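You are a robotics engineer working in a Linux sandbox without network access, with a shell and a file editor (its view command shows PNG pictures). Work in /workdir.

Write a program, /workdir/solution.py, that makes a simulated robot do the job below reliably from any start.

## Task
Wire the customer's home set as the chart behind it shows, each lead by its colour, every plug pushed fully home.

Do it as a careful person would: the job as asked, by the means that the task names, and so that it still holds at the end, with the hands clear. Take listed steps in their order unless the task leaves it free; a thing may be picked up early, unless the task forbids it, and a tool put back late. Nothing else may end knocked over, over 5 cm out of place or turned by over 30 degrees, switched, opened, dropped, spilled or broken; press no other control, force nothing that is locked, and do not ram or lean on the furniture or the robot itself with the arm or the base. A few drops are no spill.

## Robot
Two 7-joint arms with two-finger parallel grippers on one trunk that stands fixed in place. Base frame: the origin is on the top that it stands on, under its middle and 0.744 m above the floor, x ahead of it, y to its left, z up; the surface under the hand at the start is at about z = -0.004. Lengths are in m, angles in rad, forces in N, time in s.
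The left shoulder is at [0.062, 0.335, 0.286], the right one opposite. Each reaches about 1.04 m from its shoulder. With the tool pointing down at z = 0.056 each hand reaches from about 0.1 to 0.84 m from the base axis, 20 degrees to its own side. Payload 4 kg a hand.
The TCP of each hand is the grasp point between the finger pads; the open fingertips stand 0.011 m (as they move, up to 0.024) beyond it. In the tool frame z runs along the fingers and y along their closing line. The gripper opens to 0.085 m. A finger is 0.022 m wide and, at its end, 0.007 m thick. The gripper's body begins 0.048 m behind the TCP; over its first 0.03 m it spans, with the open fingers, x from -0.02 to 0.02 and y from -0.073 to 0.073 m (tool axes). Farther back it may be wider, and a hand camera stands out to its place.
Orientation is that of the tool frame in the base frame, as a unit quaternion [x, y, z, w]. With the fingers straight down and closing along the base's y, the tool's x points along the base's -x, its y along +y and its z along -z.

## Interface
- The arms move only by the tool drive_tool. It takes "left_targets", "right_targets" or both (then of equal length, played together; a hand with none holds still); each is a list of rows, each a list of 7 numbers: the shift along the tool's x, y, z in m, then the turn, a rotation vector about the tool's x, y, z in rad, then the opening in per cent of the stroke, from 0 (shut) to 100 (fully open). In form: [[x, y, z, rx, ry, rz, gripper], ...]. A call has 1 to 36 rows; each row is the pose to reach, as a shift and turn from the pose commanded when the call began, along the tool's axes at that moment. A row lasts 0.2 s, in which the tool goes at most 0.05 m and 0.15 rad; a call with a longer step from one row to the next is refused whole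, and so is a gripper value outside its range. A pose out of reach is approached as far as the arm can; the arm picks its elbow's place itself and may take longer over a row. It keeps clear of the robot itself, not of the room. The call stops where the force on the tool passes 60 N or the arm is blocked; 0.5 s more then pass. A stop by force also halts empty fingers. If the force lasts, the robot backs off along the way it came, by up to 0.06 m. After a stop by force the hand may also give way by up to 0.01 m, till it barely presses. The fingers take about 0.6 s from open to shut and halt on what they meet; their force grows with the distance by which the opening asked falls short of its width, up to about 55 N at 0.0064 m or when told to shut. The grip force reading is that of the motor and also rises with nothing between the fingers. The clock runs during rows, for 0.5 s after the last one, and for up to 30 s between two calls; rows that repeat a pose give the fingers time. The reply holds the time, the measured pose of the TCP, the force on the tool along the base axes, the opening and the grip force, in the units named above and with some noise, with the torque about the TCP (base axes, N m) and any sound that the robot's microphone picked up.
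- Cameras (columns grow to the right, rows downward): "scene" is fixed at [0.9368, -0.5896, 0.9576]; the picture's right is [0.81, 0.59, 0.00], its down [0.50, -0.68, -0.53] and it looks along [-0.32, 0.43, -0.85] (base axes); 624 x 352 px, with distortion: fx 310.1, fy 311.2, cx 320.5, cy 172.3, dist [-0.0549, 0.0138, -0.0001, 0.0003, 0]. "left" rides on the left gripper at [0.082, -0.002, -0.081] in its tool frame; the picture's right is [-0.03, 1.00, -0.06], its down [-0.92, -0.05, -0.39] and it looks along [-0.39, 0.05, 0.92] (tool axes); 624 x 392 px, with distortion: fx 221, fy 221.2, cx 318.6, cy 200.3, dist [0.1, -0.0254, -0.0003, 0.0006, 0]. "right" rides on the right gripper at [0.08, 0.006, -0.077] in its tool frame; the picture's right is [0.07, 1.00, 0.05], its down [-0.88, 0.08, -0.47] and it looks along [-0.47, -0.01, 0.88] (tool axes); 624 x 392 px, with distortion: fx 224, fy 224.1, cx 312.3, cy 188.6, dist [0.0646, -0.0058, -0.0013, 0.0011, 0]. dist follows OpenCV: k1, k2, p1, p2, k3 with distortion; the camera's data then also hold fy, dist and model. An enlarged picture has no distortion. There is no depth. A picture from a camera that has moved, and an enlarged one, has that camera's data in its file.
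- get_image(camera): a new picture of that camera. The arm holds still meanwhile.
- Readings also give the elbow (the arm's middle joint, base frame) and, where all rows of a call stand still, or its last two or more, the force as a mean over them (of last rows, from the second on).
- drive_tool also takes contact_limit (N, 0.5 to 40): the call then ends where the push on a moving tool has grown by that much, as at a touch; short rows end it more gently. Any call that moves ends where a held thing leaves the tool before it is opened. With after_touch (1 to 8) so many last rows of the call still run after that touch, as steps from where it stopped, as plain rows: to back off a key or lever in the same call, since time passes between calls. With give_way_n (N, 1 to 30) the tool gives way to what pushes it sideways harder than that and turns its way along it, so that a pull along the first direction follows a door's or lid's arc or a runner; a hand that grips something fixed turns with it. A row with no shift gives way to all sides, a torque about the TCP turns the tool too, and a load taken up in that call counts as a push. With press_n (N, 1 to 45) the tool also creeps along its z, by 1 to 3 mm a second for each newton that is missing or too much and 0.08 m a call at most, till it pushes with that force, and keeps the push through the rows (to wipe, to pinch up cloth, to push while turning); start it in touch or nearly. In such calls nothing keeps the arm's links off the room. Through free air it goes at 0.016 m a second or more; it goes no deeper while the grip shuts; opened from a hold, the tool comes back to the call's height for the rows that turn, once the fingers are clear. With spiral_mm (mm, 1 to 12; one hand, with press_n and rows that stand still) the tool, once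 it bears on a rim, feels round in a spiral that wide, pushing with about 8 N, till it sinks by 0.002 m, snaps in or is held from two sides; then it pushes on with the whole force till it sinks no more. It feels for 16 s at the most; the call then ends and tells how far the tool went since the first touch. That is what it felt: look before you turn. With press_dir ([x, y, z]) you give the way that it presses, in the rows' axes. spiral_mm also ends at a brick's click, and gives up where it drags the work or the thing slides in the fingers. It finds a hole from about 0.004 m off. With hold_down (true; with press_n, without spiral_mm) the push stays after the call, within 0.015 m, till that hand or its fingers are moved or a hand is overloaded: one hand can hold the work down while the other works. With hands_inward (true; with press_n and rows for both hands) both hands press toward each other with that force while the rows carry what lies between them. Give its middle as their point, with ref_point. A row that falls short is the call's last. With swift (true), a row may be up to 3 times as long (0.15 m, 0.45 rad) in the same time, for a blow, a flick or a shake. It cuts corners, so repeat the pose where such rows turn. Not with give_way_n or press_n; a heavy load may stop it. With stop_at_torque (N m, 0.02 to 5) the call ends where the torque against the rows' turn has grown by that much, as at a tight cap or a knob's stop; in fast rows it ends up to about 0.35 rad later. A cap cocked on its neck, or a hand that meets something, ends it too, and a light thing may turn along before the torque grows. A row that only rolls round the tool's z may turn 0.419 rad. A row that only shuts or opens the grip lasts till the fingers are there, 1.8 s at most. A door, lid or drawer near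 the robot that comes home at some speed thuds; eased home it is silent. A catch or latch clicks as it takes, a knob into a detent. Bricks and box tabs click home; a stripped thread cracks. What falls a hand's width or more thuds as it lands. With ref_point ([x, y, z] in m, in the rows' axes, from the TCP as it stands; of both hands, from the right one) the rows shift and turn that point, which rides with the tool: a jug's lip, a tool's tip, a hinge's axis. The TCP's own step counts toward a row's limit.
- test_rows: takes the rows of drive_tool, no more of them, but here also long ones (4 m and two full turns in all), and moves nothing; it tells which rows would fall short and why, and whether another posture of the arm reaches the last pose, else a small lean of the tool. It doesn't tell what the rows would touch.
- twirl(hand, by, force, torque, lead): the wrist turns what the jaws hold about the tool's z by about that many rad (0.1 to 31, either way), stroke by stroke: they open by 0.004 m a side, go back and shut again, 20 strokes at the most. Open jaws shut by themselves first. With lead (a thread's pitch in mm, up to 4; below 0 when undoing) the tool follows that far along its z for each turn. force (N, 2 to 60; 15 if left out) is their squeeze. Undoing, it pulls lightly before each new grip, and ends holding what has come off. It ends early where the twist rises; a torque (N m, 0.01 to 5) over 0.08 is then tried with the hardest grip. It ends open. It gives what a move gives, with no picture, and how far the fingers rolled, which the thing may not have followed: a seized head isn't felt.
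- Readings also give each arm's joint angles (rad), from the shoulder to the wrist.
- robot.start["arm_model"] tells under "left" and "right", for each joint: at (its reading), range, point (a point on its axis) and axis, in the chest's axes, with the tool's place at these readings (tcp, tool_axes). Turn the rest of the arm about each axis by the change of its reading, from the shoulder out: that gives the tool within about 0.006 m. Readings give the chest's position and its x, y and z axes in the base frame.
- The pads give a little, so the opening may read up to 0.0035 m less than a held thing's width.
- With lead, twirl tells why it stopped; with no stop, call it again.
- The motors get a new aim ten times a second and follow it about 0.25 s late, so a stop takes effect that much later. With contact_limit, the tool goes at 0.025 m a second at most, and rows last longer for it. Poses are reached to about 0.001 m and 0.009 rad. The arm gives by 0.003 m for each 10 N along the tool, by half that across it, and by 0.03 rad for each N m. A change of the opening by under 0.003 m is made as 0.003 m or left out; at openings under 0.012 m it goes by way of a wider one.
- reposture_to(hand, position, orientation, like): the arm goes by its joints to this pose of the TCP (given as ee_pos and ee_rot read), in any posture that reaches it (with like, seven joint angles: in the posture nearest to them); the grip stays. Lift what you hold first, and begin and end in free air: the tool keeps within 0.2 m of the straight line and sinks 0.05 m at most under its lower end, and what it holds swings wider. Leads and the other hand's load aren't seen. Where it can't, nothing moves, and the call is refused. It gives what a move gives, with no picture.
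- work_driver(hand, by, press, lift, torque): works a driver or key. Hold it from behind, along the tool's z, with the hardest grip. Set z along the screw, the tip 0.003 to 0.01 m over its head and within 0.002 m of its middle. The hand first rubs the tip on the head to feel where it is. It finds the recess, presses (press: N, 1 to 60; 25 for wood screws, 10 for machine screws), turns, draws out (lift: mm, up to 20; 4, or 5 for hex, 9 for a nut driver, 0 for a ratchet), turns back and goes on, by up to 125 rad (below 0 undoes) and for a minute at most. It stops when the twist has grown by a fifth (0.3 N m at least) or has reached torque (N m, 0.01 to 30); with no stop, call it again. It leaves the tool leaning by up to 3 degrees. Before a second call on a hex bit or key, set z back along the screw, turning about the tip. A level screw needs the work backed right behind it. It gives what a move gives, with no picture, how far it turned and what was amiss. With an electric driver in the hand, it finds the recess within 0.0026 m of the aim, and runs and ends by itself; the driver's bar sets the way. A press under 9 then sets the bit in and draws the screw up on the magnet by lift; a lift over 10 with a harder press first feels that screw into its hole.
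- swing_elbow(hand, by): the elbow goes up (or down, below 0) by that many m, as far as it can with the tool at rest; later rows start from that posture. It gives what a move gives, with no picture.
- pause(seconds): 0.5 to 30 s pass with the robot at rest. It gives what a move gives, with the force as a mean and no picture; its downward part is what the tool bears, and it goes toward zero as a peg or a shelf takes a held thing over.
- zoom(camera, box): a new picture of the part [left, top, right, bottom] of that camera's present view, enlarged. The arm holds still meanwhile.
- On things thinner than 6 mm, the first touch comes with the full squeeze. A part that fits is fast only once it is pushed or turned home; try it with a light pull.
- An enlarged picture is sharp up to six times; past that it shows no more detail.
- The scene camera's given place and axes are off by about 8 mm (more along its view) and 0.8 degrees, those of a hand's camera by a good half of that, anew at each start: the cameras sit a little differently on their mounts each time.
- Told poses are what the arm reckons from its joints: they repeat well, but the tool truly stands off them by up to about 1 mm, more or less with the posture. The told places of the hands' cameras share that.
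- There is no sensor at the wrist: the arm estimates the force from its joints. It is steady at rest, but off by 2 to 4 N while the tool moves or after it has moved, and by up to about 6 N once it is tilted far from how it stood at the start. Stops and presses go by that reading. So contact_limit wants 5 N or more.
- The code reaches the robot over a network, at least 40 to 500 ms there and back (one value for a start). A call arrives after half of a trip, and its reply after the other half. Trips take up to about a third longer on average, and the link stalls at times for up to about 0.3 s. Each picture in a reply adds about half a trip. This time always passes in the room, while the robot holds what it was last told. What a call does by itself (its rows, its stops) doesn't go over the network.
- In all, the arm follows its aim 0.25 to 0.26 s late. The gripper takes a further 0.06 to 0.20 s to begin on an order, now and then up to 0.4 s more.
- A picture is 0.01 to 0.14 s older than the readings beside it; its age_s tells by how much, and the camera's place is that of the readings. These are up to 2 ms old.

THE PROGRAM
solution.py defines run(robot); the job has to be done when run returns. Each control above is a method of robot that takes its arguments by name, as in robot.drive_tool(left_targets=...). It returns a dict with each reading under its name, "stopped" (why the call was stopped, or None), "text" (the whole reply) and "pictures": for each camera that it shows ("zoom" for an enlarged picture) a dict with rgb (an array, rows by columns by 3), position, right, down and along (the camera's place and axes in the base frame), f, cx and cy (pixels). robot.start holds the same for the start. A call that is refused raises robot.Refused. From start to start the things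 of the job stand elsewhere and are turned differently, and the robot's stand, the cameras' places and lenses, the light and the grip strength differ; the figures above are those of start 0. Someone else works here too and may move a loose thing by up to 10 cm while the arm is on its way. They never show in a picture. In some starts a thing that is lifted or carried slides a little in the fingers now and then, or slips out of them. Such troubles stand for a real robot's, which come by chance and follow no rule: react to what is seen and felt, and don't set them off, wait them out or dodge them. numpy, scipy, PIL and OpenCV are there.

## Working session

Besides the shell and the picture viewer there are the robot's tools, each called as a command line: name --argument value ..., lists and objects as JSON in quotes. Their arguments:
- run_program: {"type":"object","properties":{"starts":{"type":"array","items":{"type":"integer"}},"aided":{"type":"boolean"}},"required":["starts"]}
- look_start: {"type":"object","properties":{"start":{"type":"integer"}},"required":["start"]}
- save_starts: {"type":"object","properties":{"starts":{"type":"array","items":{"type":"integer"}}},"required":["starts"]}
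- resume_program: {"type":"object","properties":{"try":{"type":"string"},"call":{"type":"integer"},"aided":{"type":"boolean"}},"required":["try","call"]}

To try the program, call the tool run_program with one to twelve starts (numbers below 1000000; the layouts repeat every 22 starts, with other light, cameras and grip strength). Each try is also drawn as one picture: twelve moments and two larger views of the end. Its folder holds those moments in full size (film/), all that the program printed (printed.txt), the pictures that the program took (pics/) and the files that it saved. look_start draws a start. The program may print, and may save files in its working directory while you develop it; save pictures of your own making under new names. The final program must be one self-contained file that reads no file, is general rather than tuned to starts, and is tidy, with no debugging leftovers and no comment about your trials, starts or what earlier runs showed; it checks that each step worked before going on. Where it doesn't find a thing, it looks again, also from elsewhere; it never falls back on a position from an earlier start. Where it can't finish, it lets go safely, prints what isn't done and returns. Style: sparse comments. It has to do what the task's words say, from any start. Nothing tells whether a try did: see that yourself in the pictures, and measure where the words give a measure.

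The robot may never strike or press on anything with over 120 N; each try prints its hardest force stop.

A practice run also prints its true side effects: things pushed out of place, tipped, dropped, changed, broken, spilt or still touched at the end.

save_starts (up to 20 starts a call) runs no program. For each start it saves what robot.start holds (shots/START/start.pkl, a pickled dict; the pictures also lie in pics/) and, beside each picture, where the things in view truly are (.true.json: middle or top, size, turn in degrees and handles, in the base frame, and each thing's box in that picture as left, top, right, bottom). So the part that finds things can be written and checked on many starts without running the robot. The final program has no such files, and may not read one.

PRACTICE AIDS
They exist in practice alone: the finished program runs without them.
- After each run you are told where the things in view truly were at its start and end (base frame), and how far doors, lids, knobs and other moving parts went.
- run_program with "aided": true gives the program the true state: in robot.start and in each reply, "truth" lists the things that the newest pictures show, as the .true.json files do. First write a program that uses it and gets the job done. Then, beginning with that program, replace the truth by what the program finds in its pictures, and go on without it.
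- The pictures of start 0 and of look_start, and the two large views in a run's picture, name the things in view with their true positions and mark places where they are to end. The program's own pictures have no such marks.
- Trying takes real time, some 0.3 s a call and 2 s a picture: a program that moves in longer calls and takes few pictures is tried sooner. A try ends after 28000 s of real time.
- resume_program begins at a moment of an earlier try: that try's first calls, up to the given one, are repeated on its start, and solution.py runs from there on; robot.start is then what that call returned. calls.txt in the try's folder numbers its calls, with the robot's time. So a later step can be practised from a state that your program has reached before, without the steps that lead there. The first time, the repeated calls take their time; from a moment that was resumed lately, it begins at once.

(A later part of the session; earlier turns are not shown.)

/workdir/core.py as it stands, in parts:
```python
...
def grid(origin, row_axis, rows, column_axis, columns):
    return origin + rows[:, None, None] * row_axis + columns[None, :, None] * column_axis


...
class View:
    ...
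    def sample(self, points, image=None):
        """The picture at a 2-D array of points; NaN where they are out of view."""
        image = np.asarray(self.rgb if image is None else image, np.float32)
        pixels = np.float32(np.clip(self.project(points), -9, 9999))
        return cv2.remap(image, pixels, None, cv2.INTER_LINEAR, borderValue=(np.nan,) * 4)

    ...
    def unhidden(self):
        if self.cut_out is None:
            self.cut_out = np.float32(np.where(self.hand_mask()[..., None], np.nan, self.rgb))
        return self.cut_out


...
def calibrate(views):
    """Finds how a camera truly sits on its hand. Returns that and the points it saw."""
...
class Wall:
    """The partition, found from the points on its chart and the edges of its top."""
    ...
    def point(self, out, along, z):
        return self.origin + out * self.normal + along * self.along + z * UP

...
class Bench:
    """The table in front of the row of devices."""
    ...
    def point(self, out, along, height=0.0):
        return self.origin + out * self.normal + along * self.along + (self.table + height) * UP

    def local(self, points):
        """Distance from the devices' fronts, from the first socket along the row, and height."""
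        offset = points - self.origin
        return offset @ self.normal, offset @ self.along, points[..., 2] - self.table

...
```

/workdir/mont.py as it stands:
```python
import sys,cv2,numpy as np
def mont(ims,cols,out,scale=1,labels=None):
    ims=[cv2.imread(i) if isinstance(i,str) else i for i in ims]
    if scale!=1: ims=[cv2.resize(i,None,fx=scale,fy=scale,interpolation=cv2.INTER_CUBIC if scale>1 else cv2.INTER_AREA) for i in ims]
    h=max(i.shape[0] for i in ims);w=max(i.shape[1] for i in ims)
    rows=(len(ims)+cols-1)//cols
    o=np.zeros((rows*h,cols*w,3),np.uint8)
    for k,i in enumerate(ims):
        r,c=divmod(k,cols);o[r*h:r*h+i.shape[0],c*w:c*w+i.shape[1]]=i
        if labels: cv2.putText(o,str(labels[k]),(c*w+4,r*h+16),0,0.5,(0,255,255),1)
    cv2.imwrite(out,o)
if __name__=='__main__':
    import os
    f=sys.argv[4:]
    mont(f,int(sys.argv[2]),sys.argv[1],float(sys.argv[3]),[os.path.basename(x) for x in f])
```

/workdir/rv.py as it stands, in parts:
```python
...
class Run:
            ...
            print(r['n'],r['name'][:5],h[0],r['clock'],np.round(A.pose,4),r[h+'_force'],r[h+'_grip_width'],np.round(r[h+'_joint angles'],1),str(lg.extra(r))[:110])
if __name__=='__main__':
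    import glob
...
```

```bash
cd /workdir && cat > ov.py <<'E'
# ov.py 018:11:0,5,9 ... -> v/a.png plan mosaics of the surveys (devices at the bottom, socket 0 on the right)
from rv import *
def plan(R,i,px=0.0012):
    a=R.att[i]; b=R.bench; G=grid(b.point(0,0,0.008),b.normal,np.arange(0.3,-0.035,-px),b.along,np.arange(0.9,-0.15,-px))
    S=np.array([v.sample(G,v.unhidden()) for v in a['over']]); D=np.array([np.abs((G-v.eye)@b.along) for v in a['over']])+9*np.isnan(S[...,0])
    im=np.take_along_axis(S,D.argmin(0)[None,...,None],0)[0]; im=np.uint8(255*(np.nan_to_num(im)/255)**0.8)[...,::-1].copy()
    uv=lambda p:(int((0.9-b.local(p)[1])/px),int((0.3-b.local(p)[0])/px))
    for p in a['survey']['plugs']: cv2.circle(im,uv(p.middle),2,(255,0,255),-1)
    if 'attempt' in a: cv2.circle(im,uv(a['attempt']['plug'].middle),22,(255,0,255),1)
    if 'grasp' in a: cv2.arrowedLine(im,uv(a['attempt']['plug'].middle),uv(a['grasp']['goal'].middle),(255,0,255),1)
    cv2.putText(im,'%s:%d'%(R.name.split('start')[1],i),(3,14),0,0.5,(0,255,255)); return im
if __name__=='__main__':
    ims=[]
    for x in sys.argv[1:]:
        n,k,i=x.split(':'); R=Run(n+'_start'+k); ims+=[plan(R,int(j)) for j in i.split(',')]
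    mont(ims,2,'v/a.png')
E
python3 ov.py 018:11:0,2,17,18,19,21,26,29 018:3:14 018:5:25; ls runs/018_start0/film runs/018_start0/pics | tr '\n' ' ' | cut -c1-600
```

```text
runs/018_start0/film: 00_0s.png 01_19s.png 02_24s.png 03_43s.png 04_55s.png 05_69s.png 06_74s.png 07_85s.png 08_97s.png 09_108s.png 10_117s.png 11_126s.png  runs/018_start0/pics: 000_left.json 000_left.png 000_right.json 000_right.png 000_scene.json 000_scene.png 008_zoom.json 008_zoom.png 009_zoom.json 009_zoom.png 011_zoom.json 011_zoom.png 012_zoom.json 012_zoom.png 015_zoom.json 015_zoom.png 016_zoom.json 016_zoom.png 018_zoom.json 018_zoom.png 019_zoom.json 019_zoom.png 021_zoom.json 021_zoom.png 022_zoom.json 022_zoom.png 025_zoom.json 025_zoom.png 026_zoom.json 026_zoom.png 028_zoom.jso
```

View /workdir/v/a.png

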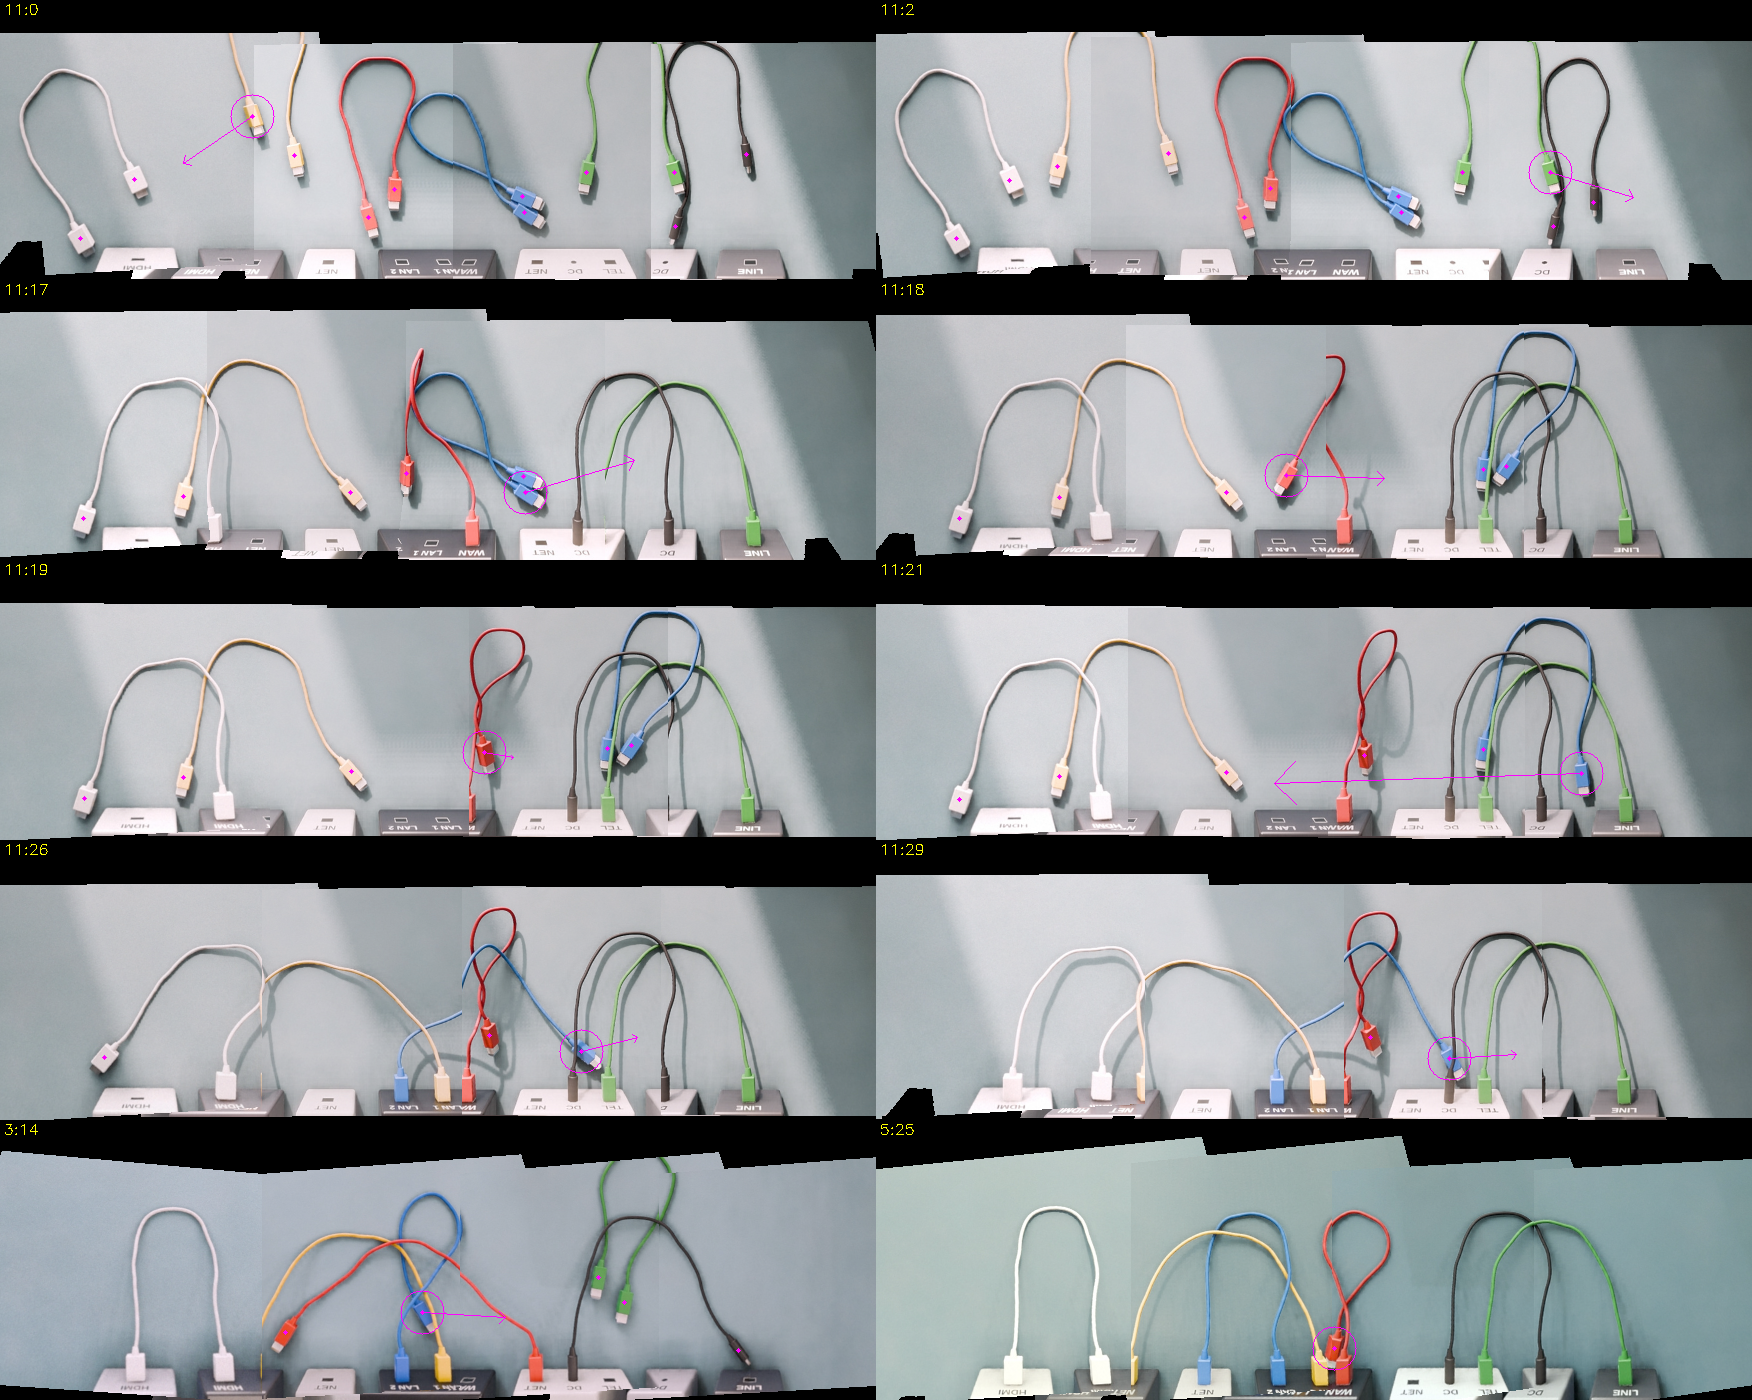

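```bash
cd /workdir
python3 - <<'E'
from rv import *
R=Run('018_start0'); V=[v for v in R.views if v.hand[2]>0.4]
C=[calibrate([v for v in V if v.arm==h]) for h in('left','right')]; X=np.vstack([c[1] for c in C]); w=Wall(X,V); b=Bench(w,X)
print(b.origin,b.length,b.table,w.heading)
o,a,h=b.local(X); m=(o>-0.25)&(o<0.4)&(a<0.25)&(h>0.02)&(h<0.3); print(np.c_[o,a,h][m][np.argsort(a[m])][::max(1,m.sum()//25)].round(2).tolist())
ims=[cv2.resize(cv2.imread('runs/018_start0/film/10_117s.png'),(624,388)),V[-3].rgb[...,::-1]]
mont(ims,2,'v/a.png')
E
```

```text
[ 0.588 -0.509  0.   ] 0.7868444231358784 -0.005491603577931763 0.03617509326338766
[[-0.25, -0.36, 0.18], [-0.14, -0.25, 0.15], [-0.14, -0.24, 0.16], [-0.01, -0.0, 0.06], [0.04, 0.0, 0.03], [-0.02, 0.01, 0.06], [-0.06, 0.05, 0.06], [-0.1, 0.06, 0.11], [-0.06, 0.1, 0.05], [-0.1, 0.1, 0.06], [-0.01, 0.1, 0.05], [-0.0, 0.1, 0.06], [-0.08, 0.11, 0.05], [-0.11, 0.13, 0.04], [-0.02, 0.14, 0.06], [-0.0, 0.14, 0.05], [-0.02, 0.17, 0.02], [0.09, 0.19, 0.02], [-0.09, 0.19, 0.06], [-0.09, 0.19, 0.05], [-0.09, 0.19, 0.05], [-0.09, 0.19, 0.05], [-0.07, 0.2, 0.06], [-0.08, 0.21, 0.04], [-0.08, 0.21, 0.07], [-0.02, 0.22, 0.06], [-0.02, 0.25, 0.06], [-0.02, 0.25, 0.06]]
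```

View /workdir/v/a.png

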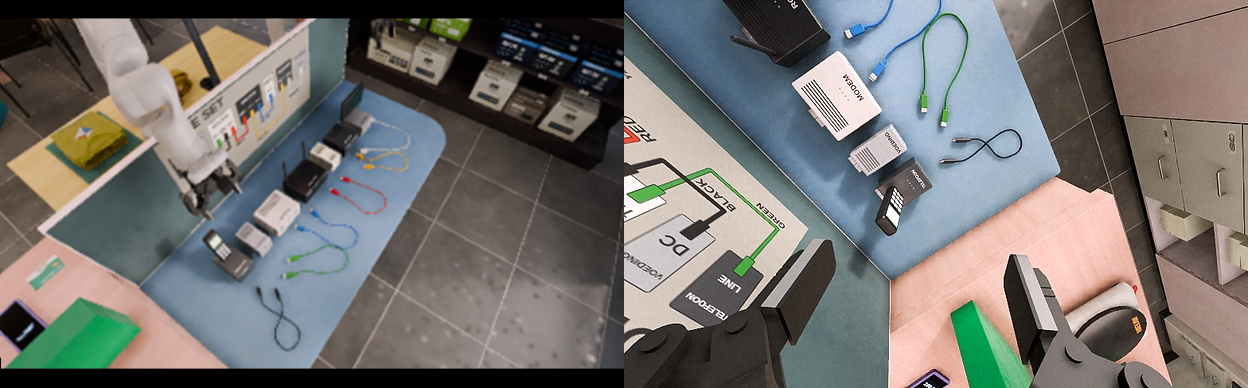

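```bash
cd /workdir && wc -l src/*.py && cat src/a_base.py src/b_view.py
```

```text
  111 src/a_base.py
  134 src/b_view.py
  216 src/c_arm.py
   87 src/d_wall.py
  117 src/e_socket.py
  250 src/f_plug.py
  136 src/g_grasp.py
  461 src/h_job.py
 1512 total
"""Wires the home set: reads the chart, finds the sockets, and plugs in each lead by its colour."""
import contextlib
import functools
import itertools
from dataclasses import dataclass, replace

import cv2
import numpy as np
from scipy import ndimage
from scipy.optimize import least_squares, linear_sum_assignment
from scipy.spatial.transform import Rotation

UP = np.array([0.0, 0.0, 1.0])
COLOURS = ("black", "green", "blue", "red", "yellow", "white")


class Trouble(Exception):
    """A step did not work."""


class OutOfReach(Trouble):
    """An arm cannot get to a pose."""


# Geometry. A pose is [x, y, z, lean about x, lean about y, heading]; at zero the fingers point
# down and the hand's camera is on the far side.

def unit(v):
    return v / np.maximum(np.linalg.norm(v, axis=-1, keepdims=True), 1e-12)


def turn(vector):
    return Rotation.from_rotvec(vector).as_matrix()


def level(heading):
    return np.array([np.cos(heading), np.sin(heading), 0.0])


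def wrap(angle):
    return (angle + np.pi) % (2 * np.pi) - np.pi


def axes_of(pose):
    return turn(pose[..., 3:] * (1 - UP)) @ turn(pose[..., 3:] * UP) @ np.diag([1.0, -1.0, -1.0])


def pose_of(point, axes):
    lean = unit(np.cross(axes[:, 2], UP)) * np.arccos(np.clip(-axes[2, 2], -1, 1))
    ahead = turn(lean).T @ axes[:, 0]
    return np.r_[point, lean[:2], np.arctan2(ahead[1], ahead[0])]


def hand_pose(point, heading, tilt=0.0, towards=None):
    towards = heading if towards is None else towards
    return np.r_[point, tilt * np.sin(towards), -tilt * np.cos(towards), wrap(heading)]


def shifted(pose, shift):
    return pose + np.r_[shift, 0, 0, 0]


def steps(poses, pace=1.0):
    path = []
    for a, b in zip(poses, poses[1:]):
        size = max(np.linalg.norm((b - a)[:3]) / 0.035, np.linalg.norm((b - a)[3:]) / 0.12)
        path.extend(np.linspace(a, b, int(size / pace) + 2)[1:])
    return path


def grid(origin, row_axis, rows, column_axis, columns):
    return origin + rows[:, None, None] * row_axis + columns[None, :, None] * column_axis


def on_level(eye, point, z):
    """Where the ray from an eye through a point meets a level plane."""
    return eye + (point - eye) * (z - eye[2]) / (point - eye)[2]


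def peak(values):
    """Index of the greatest value, refined by a parabola."""
    i = int(np.clip(np.argmax(values), 1, len(values) - 2))
    a, b, c = values[i - 1:i + 2]
    return i + np.clip((a - c) / min(2 * (a - 2 * b + c), -1e-9), -1, 1)


def finger_reach(opening):
    """How far the fingertips stand beyond the TCP; they swing on a parallel linkage."""
    return np.sqrt(0.0575 ** 2 - (opening / 2 - 0.0057) ** 2) - 0.0332


def finger_parts(opening):
    """The corners of each finger's pad, the pad's backing and the linkage, in the tool's axes."""
    sections = [(11, [(0, 0), (7, 0), (7, -37.5), (0, -37.5)]),
                (7.5, [(7, -6), (14, -12), (20, -42), (7, -42)]),
                (14, [(1, -40), (8, -37), (31, -44), (48, -75), (1, -75)]),
                (20, [(0, -43), (5, -38), (14, -40), (16, -50), (0, -50)])]
    parts = [np.array([(x, y, z) for x in (-half, half) for y, z in outline]) / 1000
             + [0, opening / 2, finger_reach(opening)] for half, outline in sections]
    parts[3] = np.vstack([parts[3], [(x, y, -0.07) for x in (-0.02, 0.02) for y in (0.005, 0.03)]])
    return parts + [part * [1, -1, 1] for part in parts]


@functools.cache
def hand_points(opening):
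    """Points along the edges of the fingers and of the hand with its camera."""
    palm = list(itertools.product((-0.04, 0.11), (-0.06, 0.06), (-0.07, -0.2)))
    return np.vstack([np.linspace(a, b, 13) for part in finger_parts(opening) + [palm]
                      for a, b in itertools.combinations(part, 2) if a[0] == b[0]])


# Cameras

class View:
    """An undistorted picture with its camera."""

    def __init__(self, picture, mount, hand=None, opening=None):
        self.hand, self.opening = hand, opening
        self.rgb = np.ascontiguousarray(picture["rgb"], np.uint8)
        self.f = picture["f"]
        self.centre = np.array([picture["cx"], picture["cy"]]) - 0.5
        self.told_eye = np.array(picture["position"])
        self.told_axes = np.column_stack([picture[k] for k in ("right", "down", "along")])
        self.remount(mount)

    def remount(self, mount):
        self.eye = self.told_eye + self.told_axes @ mount[:3]
        self.axes = self.told_axes @ turn(mount[3:])
        self.cut_out = self.colours = None

    def project(self, points):
        local = (points - self.eye) @ self.axes
        return self.centre + self.f * local[..., :2] / np.maximum(local[..., 2:], 1e-3)

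    def sights(self, pixels):
        flat = (np.asarray(pixels) - self.centre) / self.f
        return np.concatenate([flat, np.ones_like(flat[..., :1])], -1)

    def ground(self, z):
        """Where each pixel's ray meets a level plane."""
        height, width = self.rgb.shape[:2]
        rays = self.sights(np.dstack(np.meshgrid(np.arange(width), np.arange(height)))) @ self.axes.T
        return self.eye + rays * (self.eye[2] - z) / np.maximum(-rays[..., 2:], 1e-3)

    def sample(self, points, image=None):
        """The picture at a 2-D array of points; NaN where they are out of view."""
        image = np.asarray(self.rgb if image is None else image, np.float32)
        pixels = np.float32(np.clip(self.project(points), -9, 9999))
        return cv2.remap(image, pixels, None, cv2.INTER_LINEAR, borderValue=(np.nan,) * 4)

    def hand_mask(self):
        """The pixels that the gripper's own fingers hide."""
        mask = np.zeros(self.rgb.shape[:2], np.uint8)
        for part in finger_parts(self.opening):
            corners = self.project(self.hand[:3] + part @ axes_of(self.hand).T)
            cv2.fillConvexPoly(mask, cv2.convexHull(np.int32(np.round(corners))), 1)
        return cv2.dilate(mask, np.ones((3, 3)), iterations=1 + int(self.f / 400)) > 0

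    def unhidden(self):
        if self.cut_out is None:
            self.cut_out = np.float32(np.where(self.hand_mask()[..., None], np.nan, self.rgb))
        return self.cut_out


def match_features(views):
    sift, found, pairs = cv2.SIFT_create(contrastThreshold=0.015), {}, []
    for i, view in enumerate(views):
        keys, codes = sift.detectAndCompute(cv2.cvtColor(view.rgb, cv2.COLOR_RGB2GRAY), None)
        small = np.array([key.size < 10 for key in keys])
        if small.sum() > 10:
            found[i] = view.sights(cv2.KeyPoint_convert(keys)[small] - 0.25), codes[small]
    for i, j in itertools.combinations(found, 2):
        if np.linalg.norm(views[i].eye - views[j].eye) < 0.03:
            continue
        for best, second in cv2.BFMatcher().knnMatch(found[i][1], found[j][1], k=2):
            a, b = found[i][0][best.queryIdx], found[j][0][best.trainIdx]
            if best.distance < 0.75 * second.distance and np.linalg.norm(a - b) > 0.02:
                pairs.append([i, j, *a, *b])
    return np.array(pairs).reshape(-1, 8)


def locate_pads(views):
    """Where the point between the open finger pads lies in the camera's axes."""
    view, tool = views[0], axes_of(views[0].hand)
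    # In mm from the tip of a pad's inner face; the first three run round its light flank.
    edges = np.array([[[11, 7, -4], [11, 7, -36]], [[11, 6.5, -37.5], [11, 2, -37.5]],
                      [[11, 1.2, -36], [11, 1.2, -4]], [[-11, 0, -25], [-11, 0, -4]],
                      [[-7, 0, 0], [7, 0, 0]], [[10, 1.5, -1], [10, 6.5, -1]]]) / 1000
    edges += [0, view.opening / 2, finger_reach(view.opening)]
    edges = view.hand[:3] + np.vstack([edges, edges[:, ::-1] * [1, -1, 1]]) @ tool.T
    normals = unit(view.project(edges[:, 1]) - view.project(edges[:, 0]))[:, ::-1] * [-1, 1]
    points = np.linspace(edges[:, 0], edges[:, 1], 12)
    grey = np.mean([np.log(v.rgb.mean(2) + 10) for v in views if v.f == view.f], 0)
    slope = np.dstack([ndimage.gaussian_filter(grey, 0.8, order) for order in ((0, 1), (1, 0))])
    shift = np.zeros(3)
    for step, across, along in ((0.0005, 7, 24), (0.0001, 4, 6)):
        trials = np.mgrid[-across:across + 1, -across:across + 1, -along:along + 1]
        trials = shift + step * trials.reshape(3, -1).T @ tool.T
        seen = view.sample(trials[:, None] + points.reshape(-1, 3), slope)
        rise = (np.nan_to_num(seen).reshape(-1, *points.shape[:2], 2).mean(1) * normals).sum(2)
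        strength = np.where(np.arange(12) % 6 < 3, np.maximum(rise, 0), np.abs(rise))
        shift = trials[np.argmax(np.sqrt(strength + 0.01).sum(1))]
    return (view.hand[:3] + shift - view.eye) @ view.axes


def calibrate(views):
    """Finds how a camera truly sits on its hand. Returns that and the points it saw."""
    pairs = match_features(views)
    told_eyes = np.array([view.told_eye for view in views])
    told_axes = np.array([view.told_axes for view in views])
    f = np.array([view.f for view in views])

    def cross_rays(mount, pairs):
        i, j = pairs[:, :2].astype(int).T
        eyes, axes = told_eyes + told_axes @ mount[:3], told_axes @ turn(mount[3:])
        a = np.einsum("nij,nj->ni", axes[i], pairs[:, 2:5])
        b = np.einsum("nij,nj->ni", axes[j], pairs[:, 5:8])
        base, normal = eyes[j] - eyes[i], np.cross(a, b)
        slope = np.c_[np.einsum("nji,nj->ni", axes[i], np.cross(b, base))[:, :2] / f[i, None],
                      np.einsum("nji,nj->ni", axes[j], np.cross(a, base))[:, :2] / f[j, None]]
        miss = (normal * base).sum(1) / np.linalg.norm(slope, axis=1)
        spread = (normal ** 2).sum(1) + 1e-12
        depth = (np.cross(base, b) * normal).sum(1) / spread
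        return miss, depth, spread, eyes[i] + a * depth[:, None]

    def misfit(mount):
        views[0].remount(mount)
        tcp = (views[0].hand[:3] - views[0].eye) @ views[0].axes
        return np.r_[cross_rays(mount, pairs[good])[0] / 0.3, mount / 0.01,
                     np.repeat([(tcp - seen) / 0.0002 for seen in pads], 30)]

    mount, pads = np.zeros(6), []
    for gate in (8, 4, 2, 1.2, 1):
        miss, depth, spread, points = cross_rays(mount, pairs)
        good = (np.abs(miss) < gate) & (depth > 0.14) & (depth < 3)
        if good.sum() < 40:
            raise Trouble("a hand camera shows too little to be calibrated")
        mount = least_squares(misfit, mount, loss="soft_l1", x_scale=0.01).x
        for view in views:
            view.remount(mount)
        if 1 < gate <= 2:
            pads = [locate_pads(views)]
    return mount, points[good & (spread > 0.015)]
```

```bash
cd /workdir && cat src/c_arm.py
```

```text
# Arms

UPPER_ARM, FOREARM, HAND = 0.4207, 0.3144, 0.3095
JOINT_LOW = np.array([-3.05, -2.2, -3.05, 0.15, -3.05, 0.08, -3.08])
JOINT_HIGH = np.array([3.05, 2.2, 3.05, 2.55, 3.05, 2.1, 3.08])
JOINT_STIFFNESS = np.array([1200] * 4 + [280] * 3)
# Upper arm, forearm and wrist as bent tubes: share of the length, outward bend, radius.
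LINK_SHAPES = [((0.5, 0.58, 0.68, 0.8, 1), (0, 0.012, 0.025, 0.028, 0.026), (0.046, 0.046, 0.046, 0.044, 0.046)),
               ((0, 0.4, 0.7, 1), (-0.026, -0.022, 0, 0), (0.045, 0.042, 0.038, 0.045)),
               ((0, 1), (0, 0), (0.06, 0.06))]
ARM_MARGIN = 0.003


class Arm:
    """One arm, with a model of its links to keep them off the partition it reaches over."""

    def __init__(self, robot, name, readings):
        self.robot, self.name, self.readings = robot, name, readings
        self.side = 1 if name == "left" else -1
        self.shoulder = np.array([0.06, 0.33 * self.side, 0.2855])
        self.signs = np.array([-self.side, 1, self.side, 1, self.side, 1, self.side])
        self.mount = np.zeros(6)
        self.opening = 0.085
        self.wall = None
        self.sockets = {}
        self.snapped = False

    def read(self, what):
        return np.array(self.readings[f"{self.name}_{what}"], float)

    @property
    def pose(self):
        return pose_of(self.read("ee_pos"), Rotation.from_quat(self.read("ee_rot")).as_matrix())

    @property
    def joints(self):
        return self.read("joint angles") * self.signs

    def serves(self, point, extra=0.0):
        return point[1] * self.side > -0.12 - extra

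    def links(self, joints):
        offsets = {1: [0, 0.0117 * self.side, 0], 2: [0, -0.0127 * self.side, UPPER_ARM],
                   4: [0, 0, FOREARM], 6: [0, 0, HAND]}
        frame = np.tile(np.eye(3), (len(joints), 1, 1))
        points, hinges = [np.tile(self.shoulder, (len(joints), 1))], []
        for k, axis in enumerate((2, 1, 2, 1, 2, 1, 2)):
            hinges.append(frame[:, :, axis])
            frame = frame @ turn(joints[:, k, None] * np.eye(3)[axis])
            points.append(points[-1] + frame @ np.array(offsets.get(k, [0.0, 0.0, 0.0])))
        return np.stack(points, 1), np.stack(hinges, 1), frame * [-1, -1, 1]

    def room(self, joints):
        """Gap between the links and the partition; a joint near its stop counts as a small gap."""
        points, hinges, _ = self.links(joints)
        outward = hinges[:, 3] * self.side
        ends = [(points[:, 2], points[:, 3] + 0.0127 * outward),
                (points[:, 3], points[:, 5]), (points[:, 5], points[:, 7])]
        gaps = [0.03 * np.minimum(joints - JOINT_LOW, JOINT_HIGH - joints).min(1)]
        for (a, b), (share, bend, radius) in zip(ends, LINK_SHAPES):
            bend, radius = (np.interp(np.linspace(0, 1, 32), share, v)[:, None] for v in (bend, radius))
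            balls = np.linspace(a, b, 32) + bend[..., None] * outward
            gaps.append((self.wall.distance(balls) - radius).min(0) if self.wall else np.ones(len(joints)))
        return np.min(gaps, 0)

    def follow(self, joints, poses):
        """Where the joints go on a short way to these poses, and the room that is left there."""
        goal = axes_of(poses)
        for _ in range(3):
            points, hinges, frame = self.links(joints)
            twist = Rotation.from_matrix(goal @ frame.swapaxes(1, 2)).as_rotvec()
            error = np.c_[poses[..., :3] - points[:, 7], twist]
            motion = np.concatenate([np.cross(hinges, points[:, 7:] - points[:, :7]), hinges], 2)
            gram = motion.swapaxes(1, 2) @ motion + 1e-5 * np.eye(6)
            joints = joints + (motion @ np.linalg.solve(gram, error[..., None]))[..., 0]
        return joints, np.where(np.abs(error).max(1) < 0.002, self.room(joints), -1.0)

    def postures(self, poses):
        """For each pose a fan of elbow-up postures, and their room."""
        swivel = np.tile(np.linspace(-1.05, 1.05, 15), len(poses))[:, None]
        poses = np.repeat(poses, 15, 0)
        goal = axes_of(poses)
        wrist = poses[:, :3] - HAND * goal[:, :, 2] - self.shoulder
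        span, line = np.linalg.norm(wrist, axis=1, keepdims=True), unit(wrist)
        along = np.minimum((UPPER_ARM ** 2 - FOREARM ** 2 + span ** 2) / (2 * span), 0.42)
        above = unit(UP - line * line[:, 2:])
        out = np.cos(swivel) * above + np.sin(swivel) * np.cross(line, above)
        elbow = along * line + np.sqrt(UPPER_ARM ** 2 - along ** 2) * out
        frame, joints = np.tile(np.eye(3), (len(poses), 1, 1)), []
        for link in (elbow, wrist - elbow, goal[:, :, 2]):
            x, y, z = np.einsum("nji,nj->in", frame, link)
            joints += [np.arctan2(y, x), np.arctan2(np.hypot(x, y), z)]
            frame = frame @ Rotation.from_euler("ZY", np.transpose(joints[-2:])).as_matrix()
        x, y, _ = np.einsum("nji,nj->in", frame, -goal[:, :, 0])
        joints, room = self.follow(np.transpose(joints + [np.arctan2(y, x)]), poses)
        return joints.reshape(-1, 15, 7), room.reshape(-1, 15)

    def slack(self, poses):
        """Room to spare at each pose in the best posture; positive where it can be reached."""
        return self.postures(np.array(poses))[1].max(1) - ARM_MARGIN - 0.001

    def give(self, force):
        """How far the hand yields to a force on it."""
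        points, hinges, frame = (v[0] for v in self.links(self.joints[None]))
        motion = np.c_[np.cross(hinges, points[7] - points[:7]), hinges]
        bend = (motion[:, :3] @ force / JOINT_STIFFNESS) @ motion
        return shifted(bend, 0.0003 * frame[:, 2] * (frame[:, 2] @ force))

    def rows(self, path):
        here, axes = self.pose[:3], axes_of(self.pose)
        path = np.array(path)
        twist = Rotation.from_matrix(axes.T @ axes_of(path)).as_rotvec()
        opening = np.full(len(path), np.clip(self.opening / 0.085 * 100, 0, 100))
        return {f"{self.name}_targets": np.c_[(path[:, :3] - here) @ axes, twist, opening].tolist()}

    def drive(self, path, **options):
        """Plays a path; returns why it was stopped, if it was."""
        for first in range(0, len(path), 24):
            self.readings.update(self.robot.drive_tool(**self.rows(path[first:first + 24]), **options))
            self.snapped |= "snap" in self.readings["text"]
            if self.readings["stopped"]:
                break
        return self.readings["stopped"]

    def move(self, *poses, pace=1.0, **options):
        return self.drive(steps([self.pose, *poses, poses[-1]], pace), **options)

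    def grip(self, opening):
        self.opening = opening
        self.drive([self.pose] * 3)
        return float(self.read("grip_width"))

    def prepare(self, path, push=None):
        """Swings the elbow to suit a path; returns the room at each step as far as it then gets."""
        now = self.joints
        fan = np.vstack([now, self.postures(self.pose[None])[0][0]])
        swing = np.min([self.follow(joints, self.pose)[1] for joints in np.linspace(now, fan, 6)], 0)
        margin = np.clip(swing[0] - 0.0005, -0.01, ARM_MARGIN)
        joints, rooms = fan, np.zeros((len(path), len(fan)))
        for step, pose in enumerate(path):
            joints, rooms[step] = self.follow(joints, pose)
        clear = np.logical_and.accumulate(rooms > margin) & np.r_[True, swing[1:] > margin]
        worth = np.log(np.where(clear, rooms, 1).min(0).clip(0.001, 0.012)) - 0.1 * np.abs(fan - now).max(1)
        worth[0] += 0.3
        if push is not None:
            # The wrist's motors limit a push; it is strongest where two of them share the load.
            points, hinges, _ = self.links(joints)
            worth -= 15 * np.abs(np.cross(hinges[:, 4:], points[:, 7:] - points[:, 4:7]) @ push).max(1)
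        best = int(np.argmax(worth + 10 * clear.sum(0)))
        if best:
            self.swing_elbow(now, fan[best])
        return rooms[clear[:, best], best]

    def get_ready(self, *poses, push=None):
        """Takes a posture in which the hand can go through these poses without an elbow swing."""
        path = steps([self.pose, *poses])
        if len(self.prepare(path, push)) < len(path):
            raise OutOfReach(f"the {self.name} arm has no room there")

    def travel(self, *poses, pace=1.0, **options):
        """Goes through the poses, swinging the elbow wherever the room runs out."""
        path = steps([self.pose, *poses], pace)
        while path:
            rooms = self.prepare(path)
            count = len(rooms)
            if count == 0:
                raise OutOfReach(f"the {self.name} arm cannot get there over the partition")
            if count < len(path) and rooms.max() > 2 * ARM_MARGIN:
                count = np.flatnonzero(rooms > 2 * ARM_MARGIN)[-1] + 1
            leg, path = path[:count], path[count:]
            if self.drive(leg + leg[-1:], **options):
                raise Trouble(f"the {self.name} arm was stopped: {self.readings['stopped']}")

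    def swing_elbow(self, now, goal):
        """Changes posture in steps small enough for the hand to stay where it is."""
        pose = self.pose
        stray = np.linalg.norm(self.links((now + goal)[None] / 2)[0][0, 7] - pose[:3])
        for joints in np.linspace(now, goal, 2 + int(np.sqrt(stray / 0.003)))[1:]:
            self.reposture(pose, self.follow(joints[None], pose)[0][0])

    def reposture(self, pose, joints):
        self.readings.update(self.robot.reposture_to(
            hand=self.name, position=pose[:3].tolist(), like=(joints * self.signs).tolist(),
            orientation=Rotation.from_matrix(axes_of(pose)).as_quat().tolist()))

    def look(self, at=None, across=None):
        """A picture of the whole view, or of about `across` metres around a point."""
        first = self.robot.start["pictures"][self.name]
        height, width = first["rgb"].shape[:2]
        middle, size = np.zeros(2), width
        if at is not None:
            at = axes_of(self.pose).T @ (at - self.pose[:3])
            at = Rotation.from_quat(self.robot.start[f"{self.name}_ee_rot"]).apply(at)
            at += self.robot.start[f"{self.name}_ee_pos"]
            lens = View(first, self.mount)
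            flat = (lens.project(at) - lens.centre) / lens.f
            middle = lens.centre + lens.f * flat * (1 + first.get("dist", [0])[0] * flat @ flat)
            size = np.clip(across * lens.f / abs((at - lens.eye) @ lens.axes[:, 2]), 104, width)
        size = np.array([size, size * (height - 4) / width]).astype(int)
        corner = np.clip(middle - size / 2, 0, [width, height] - size).astype(int)
        reply = self.robot.zoom(camera=self.name, box=[*corner.tolist(), *(corner + size).tolist()])
        return View(reply["pictures"]["zoom"], self.mount, self.pose, self.read("grip_width"))


def move_both(arms, poses):
    for arm, pose in zip(arms, poses):
        pose[5] = arm.pose[5] + wrap(pose[5] - arm.pose[5])
    count = max(len(steps([arm.pose, pose])) for arm, pose in zip(arms, poses))
    rows = {}
    for arm, pose in zip(arms, poses):
        rows.update(arm.rows([*np.linspace(arm.pose, pose, count + 1)[1:], pose]))
    arms[0].readings.update(arms[0].robot.drive_tool(**rows))
    if arms[0].readings["stopped"]:
        raise Trouble(f"the arms were stopped: {arms[0].readings['stopped']}")
```

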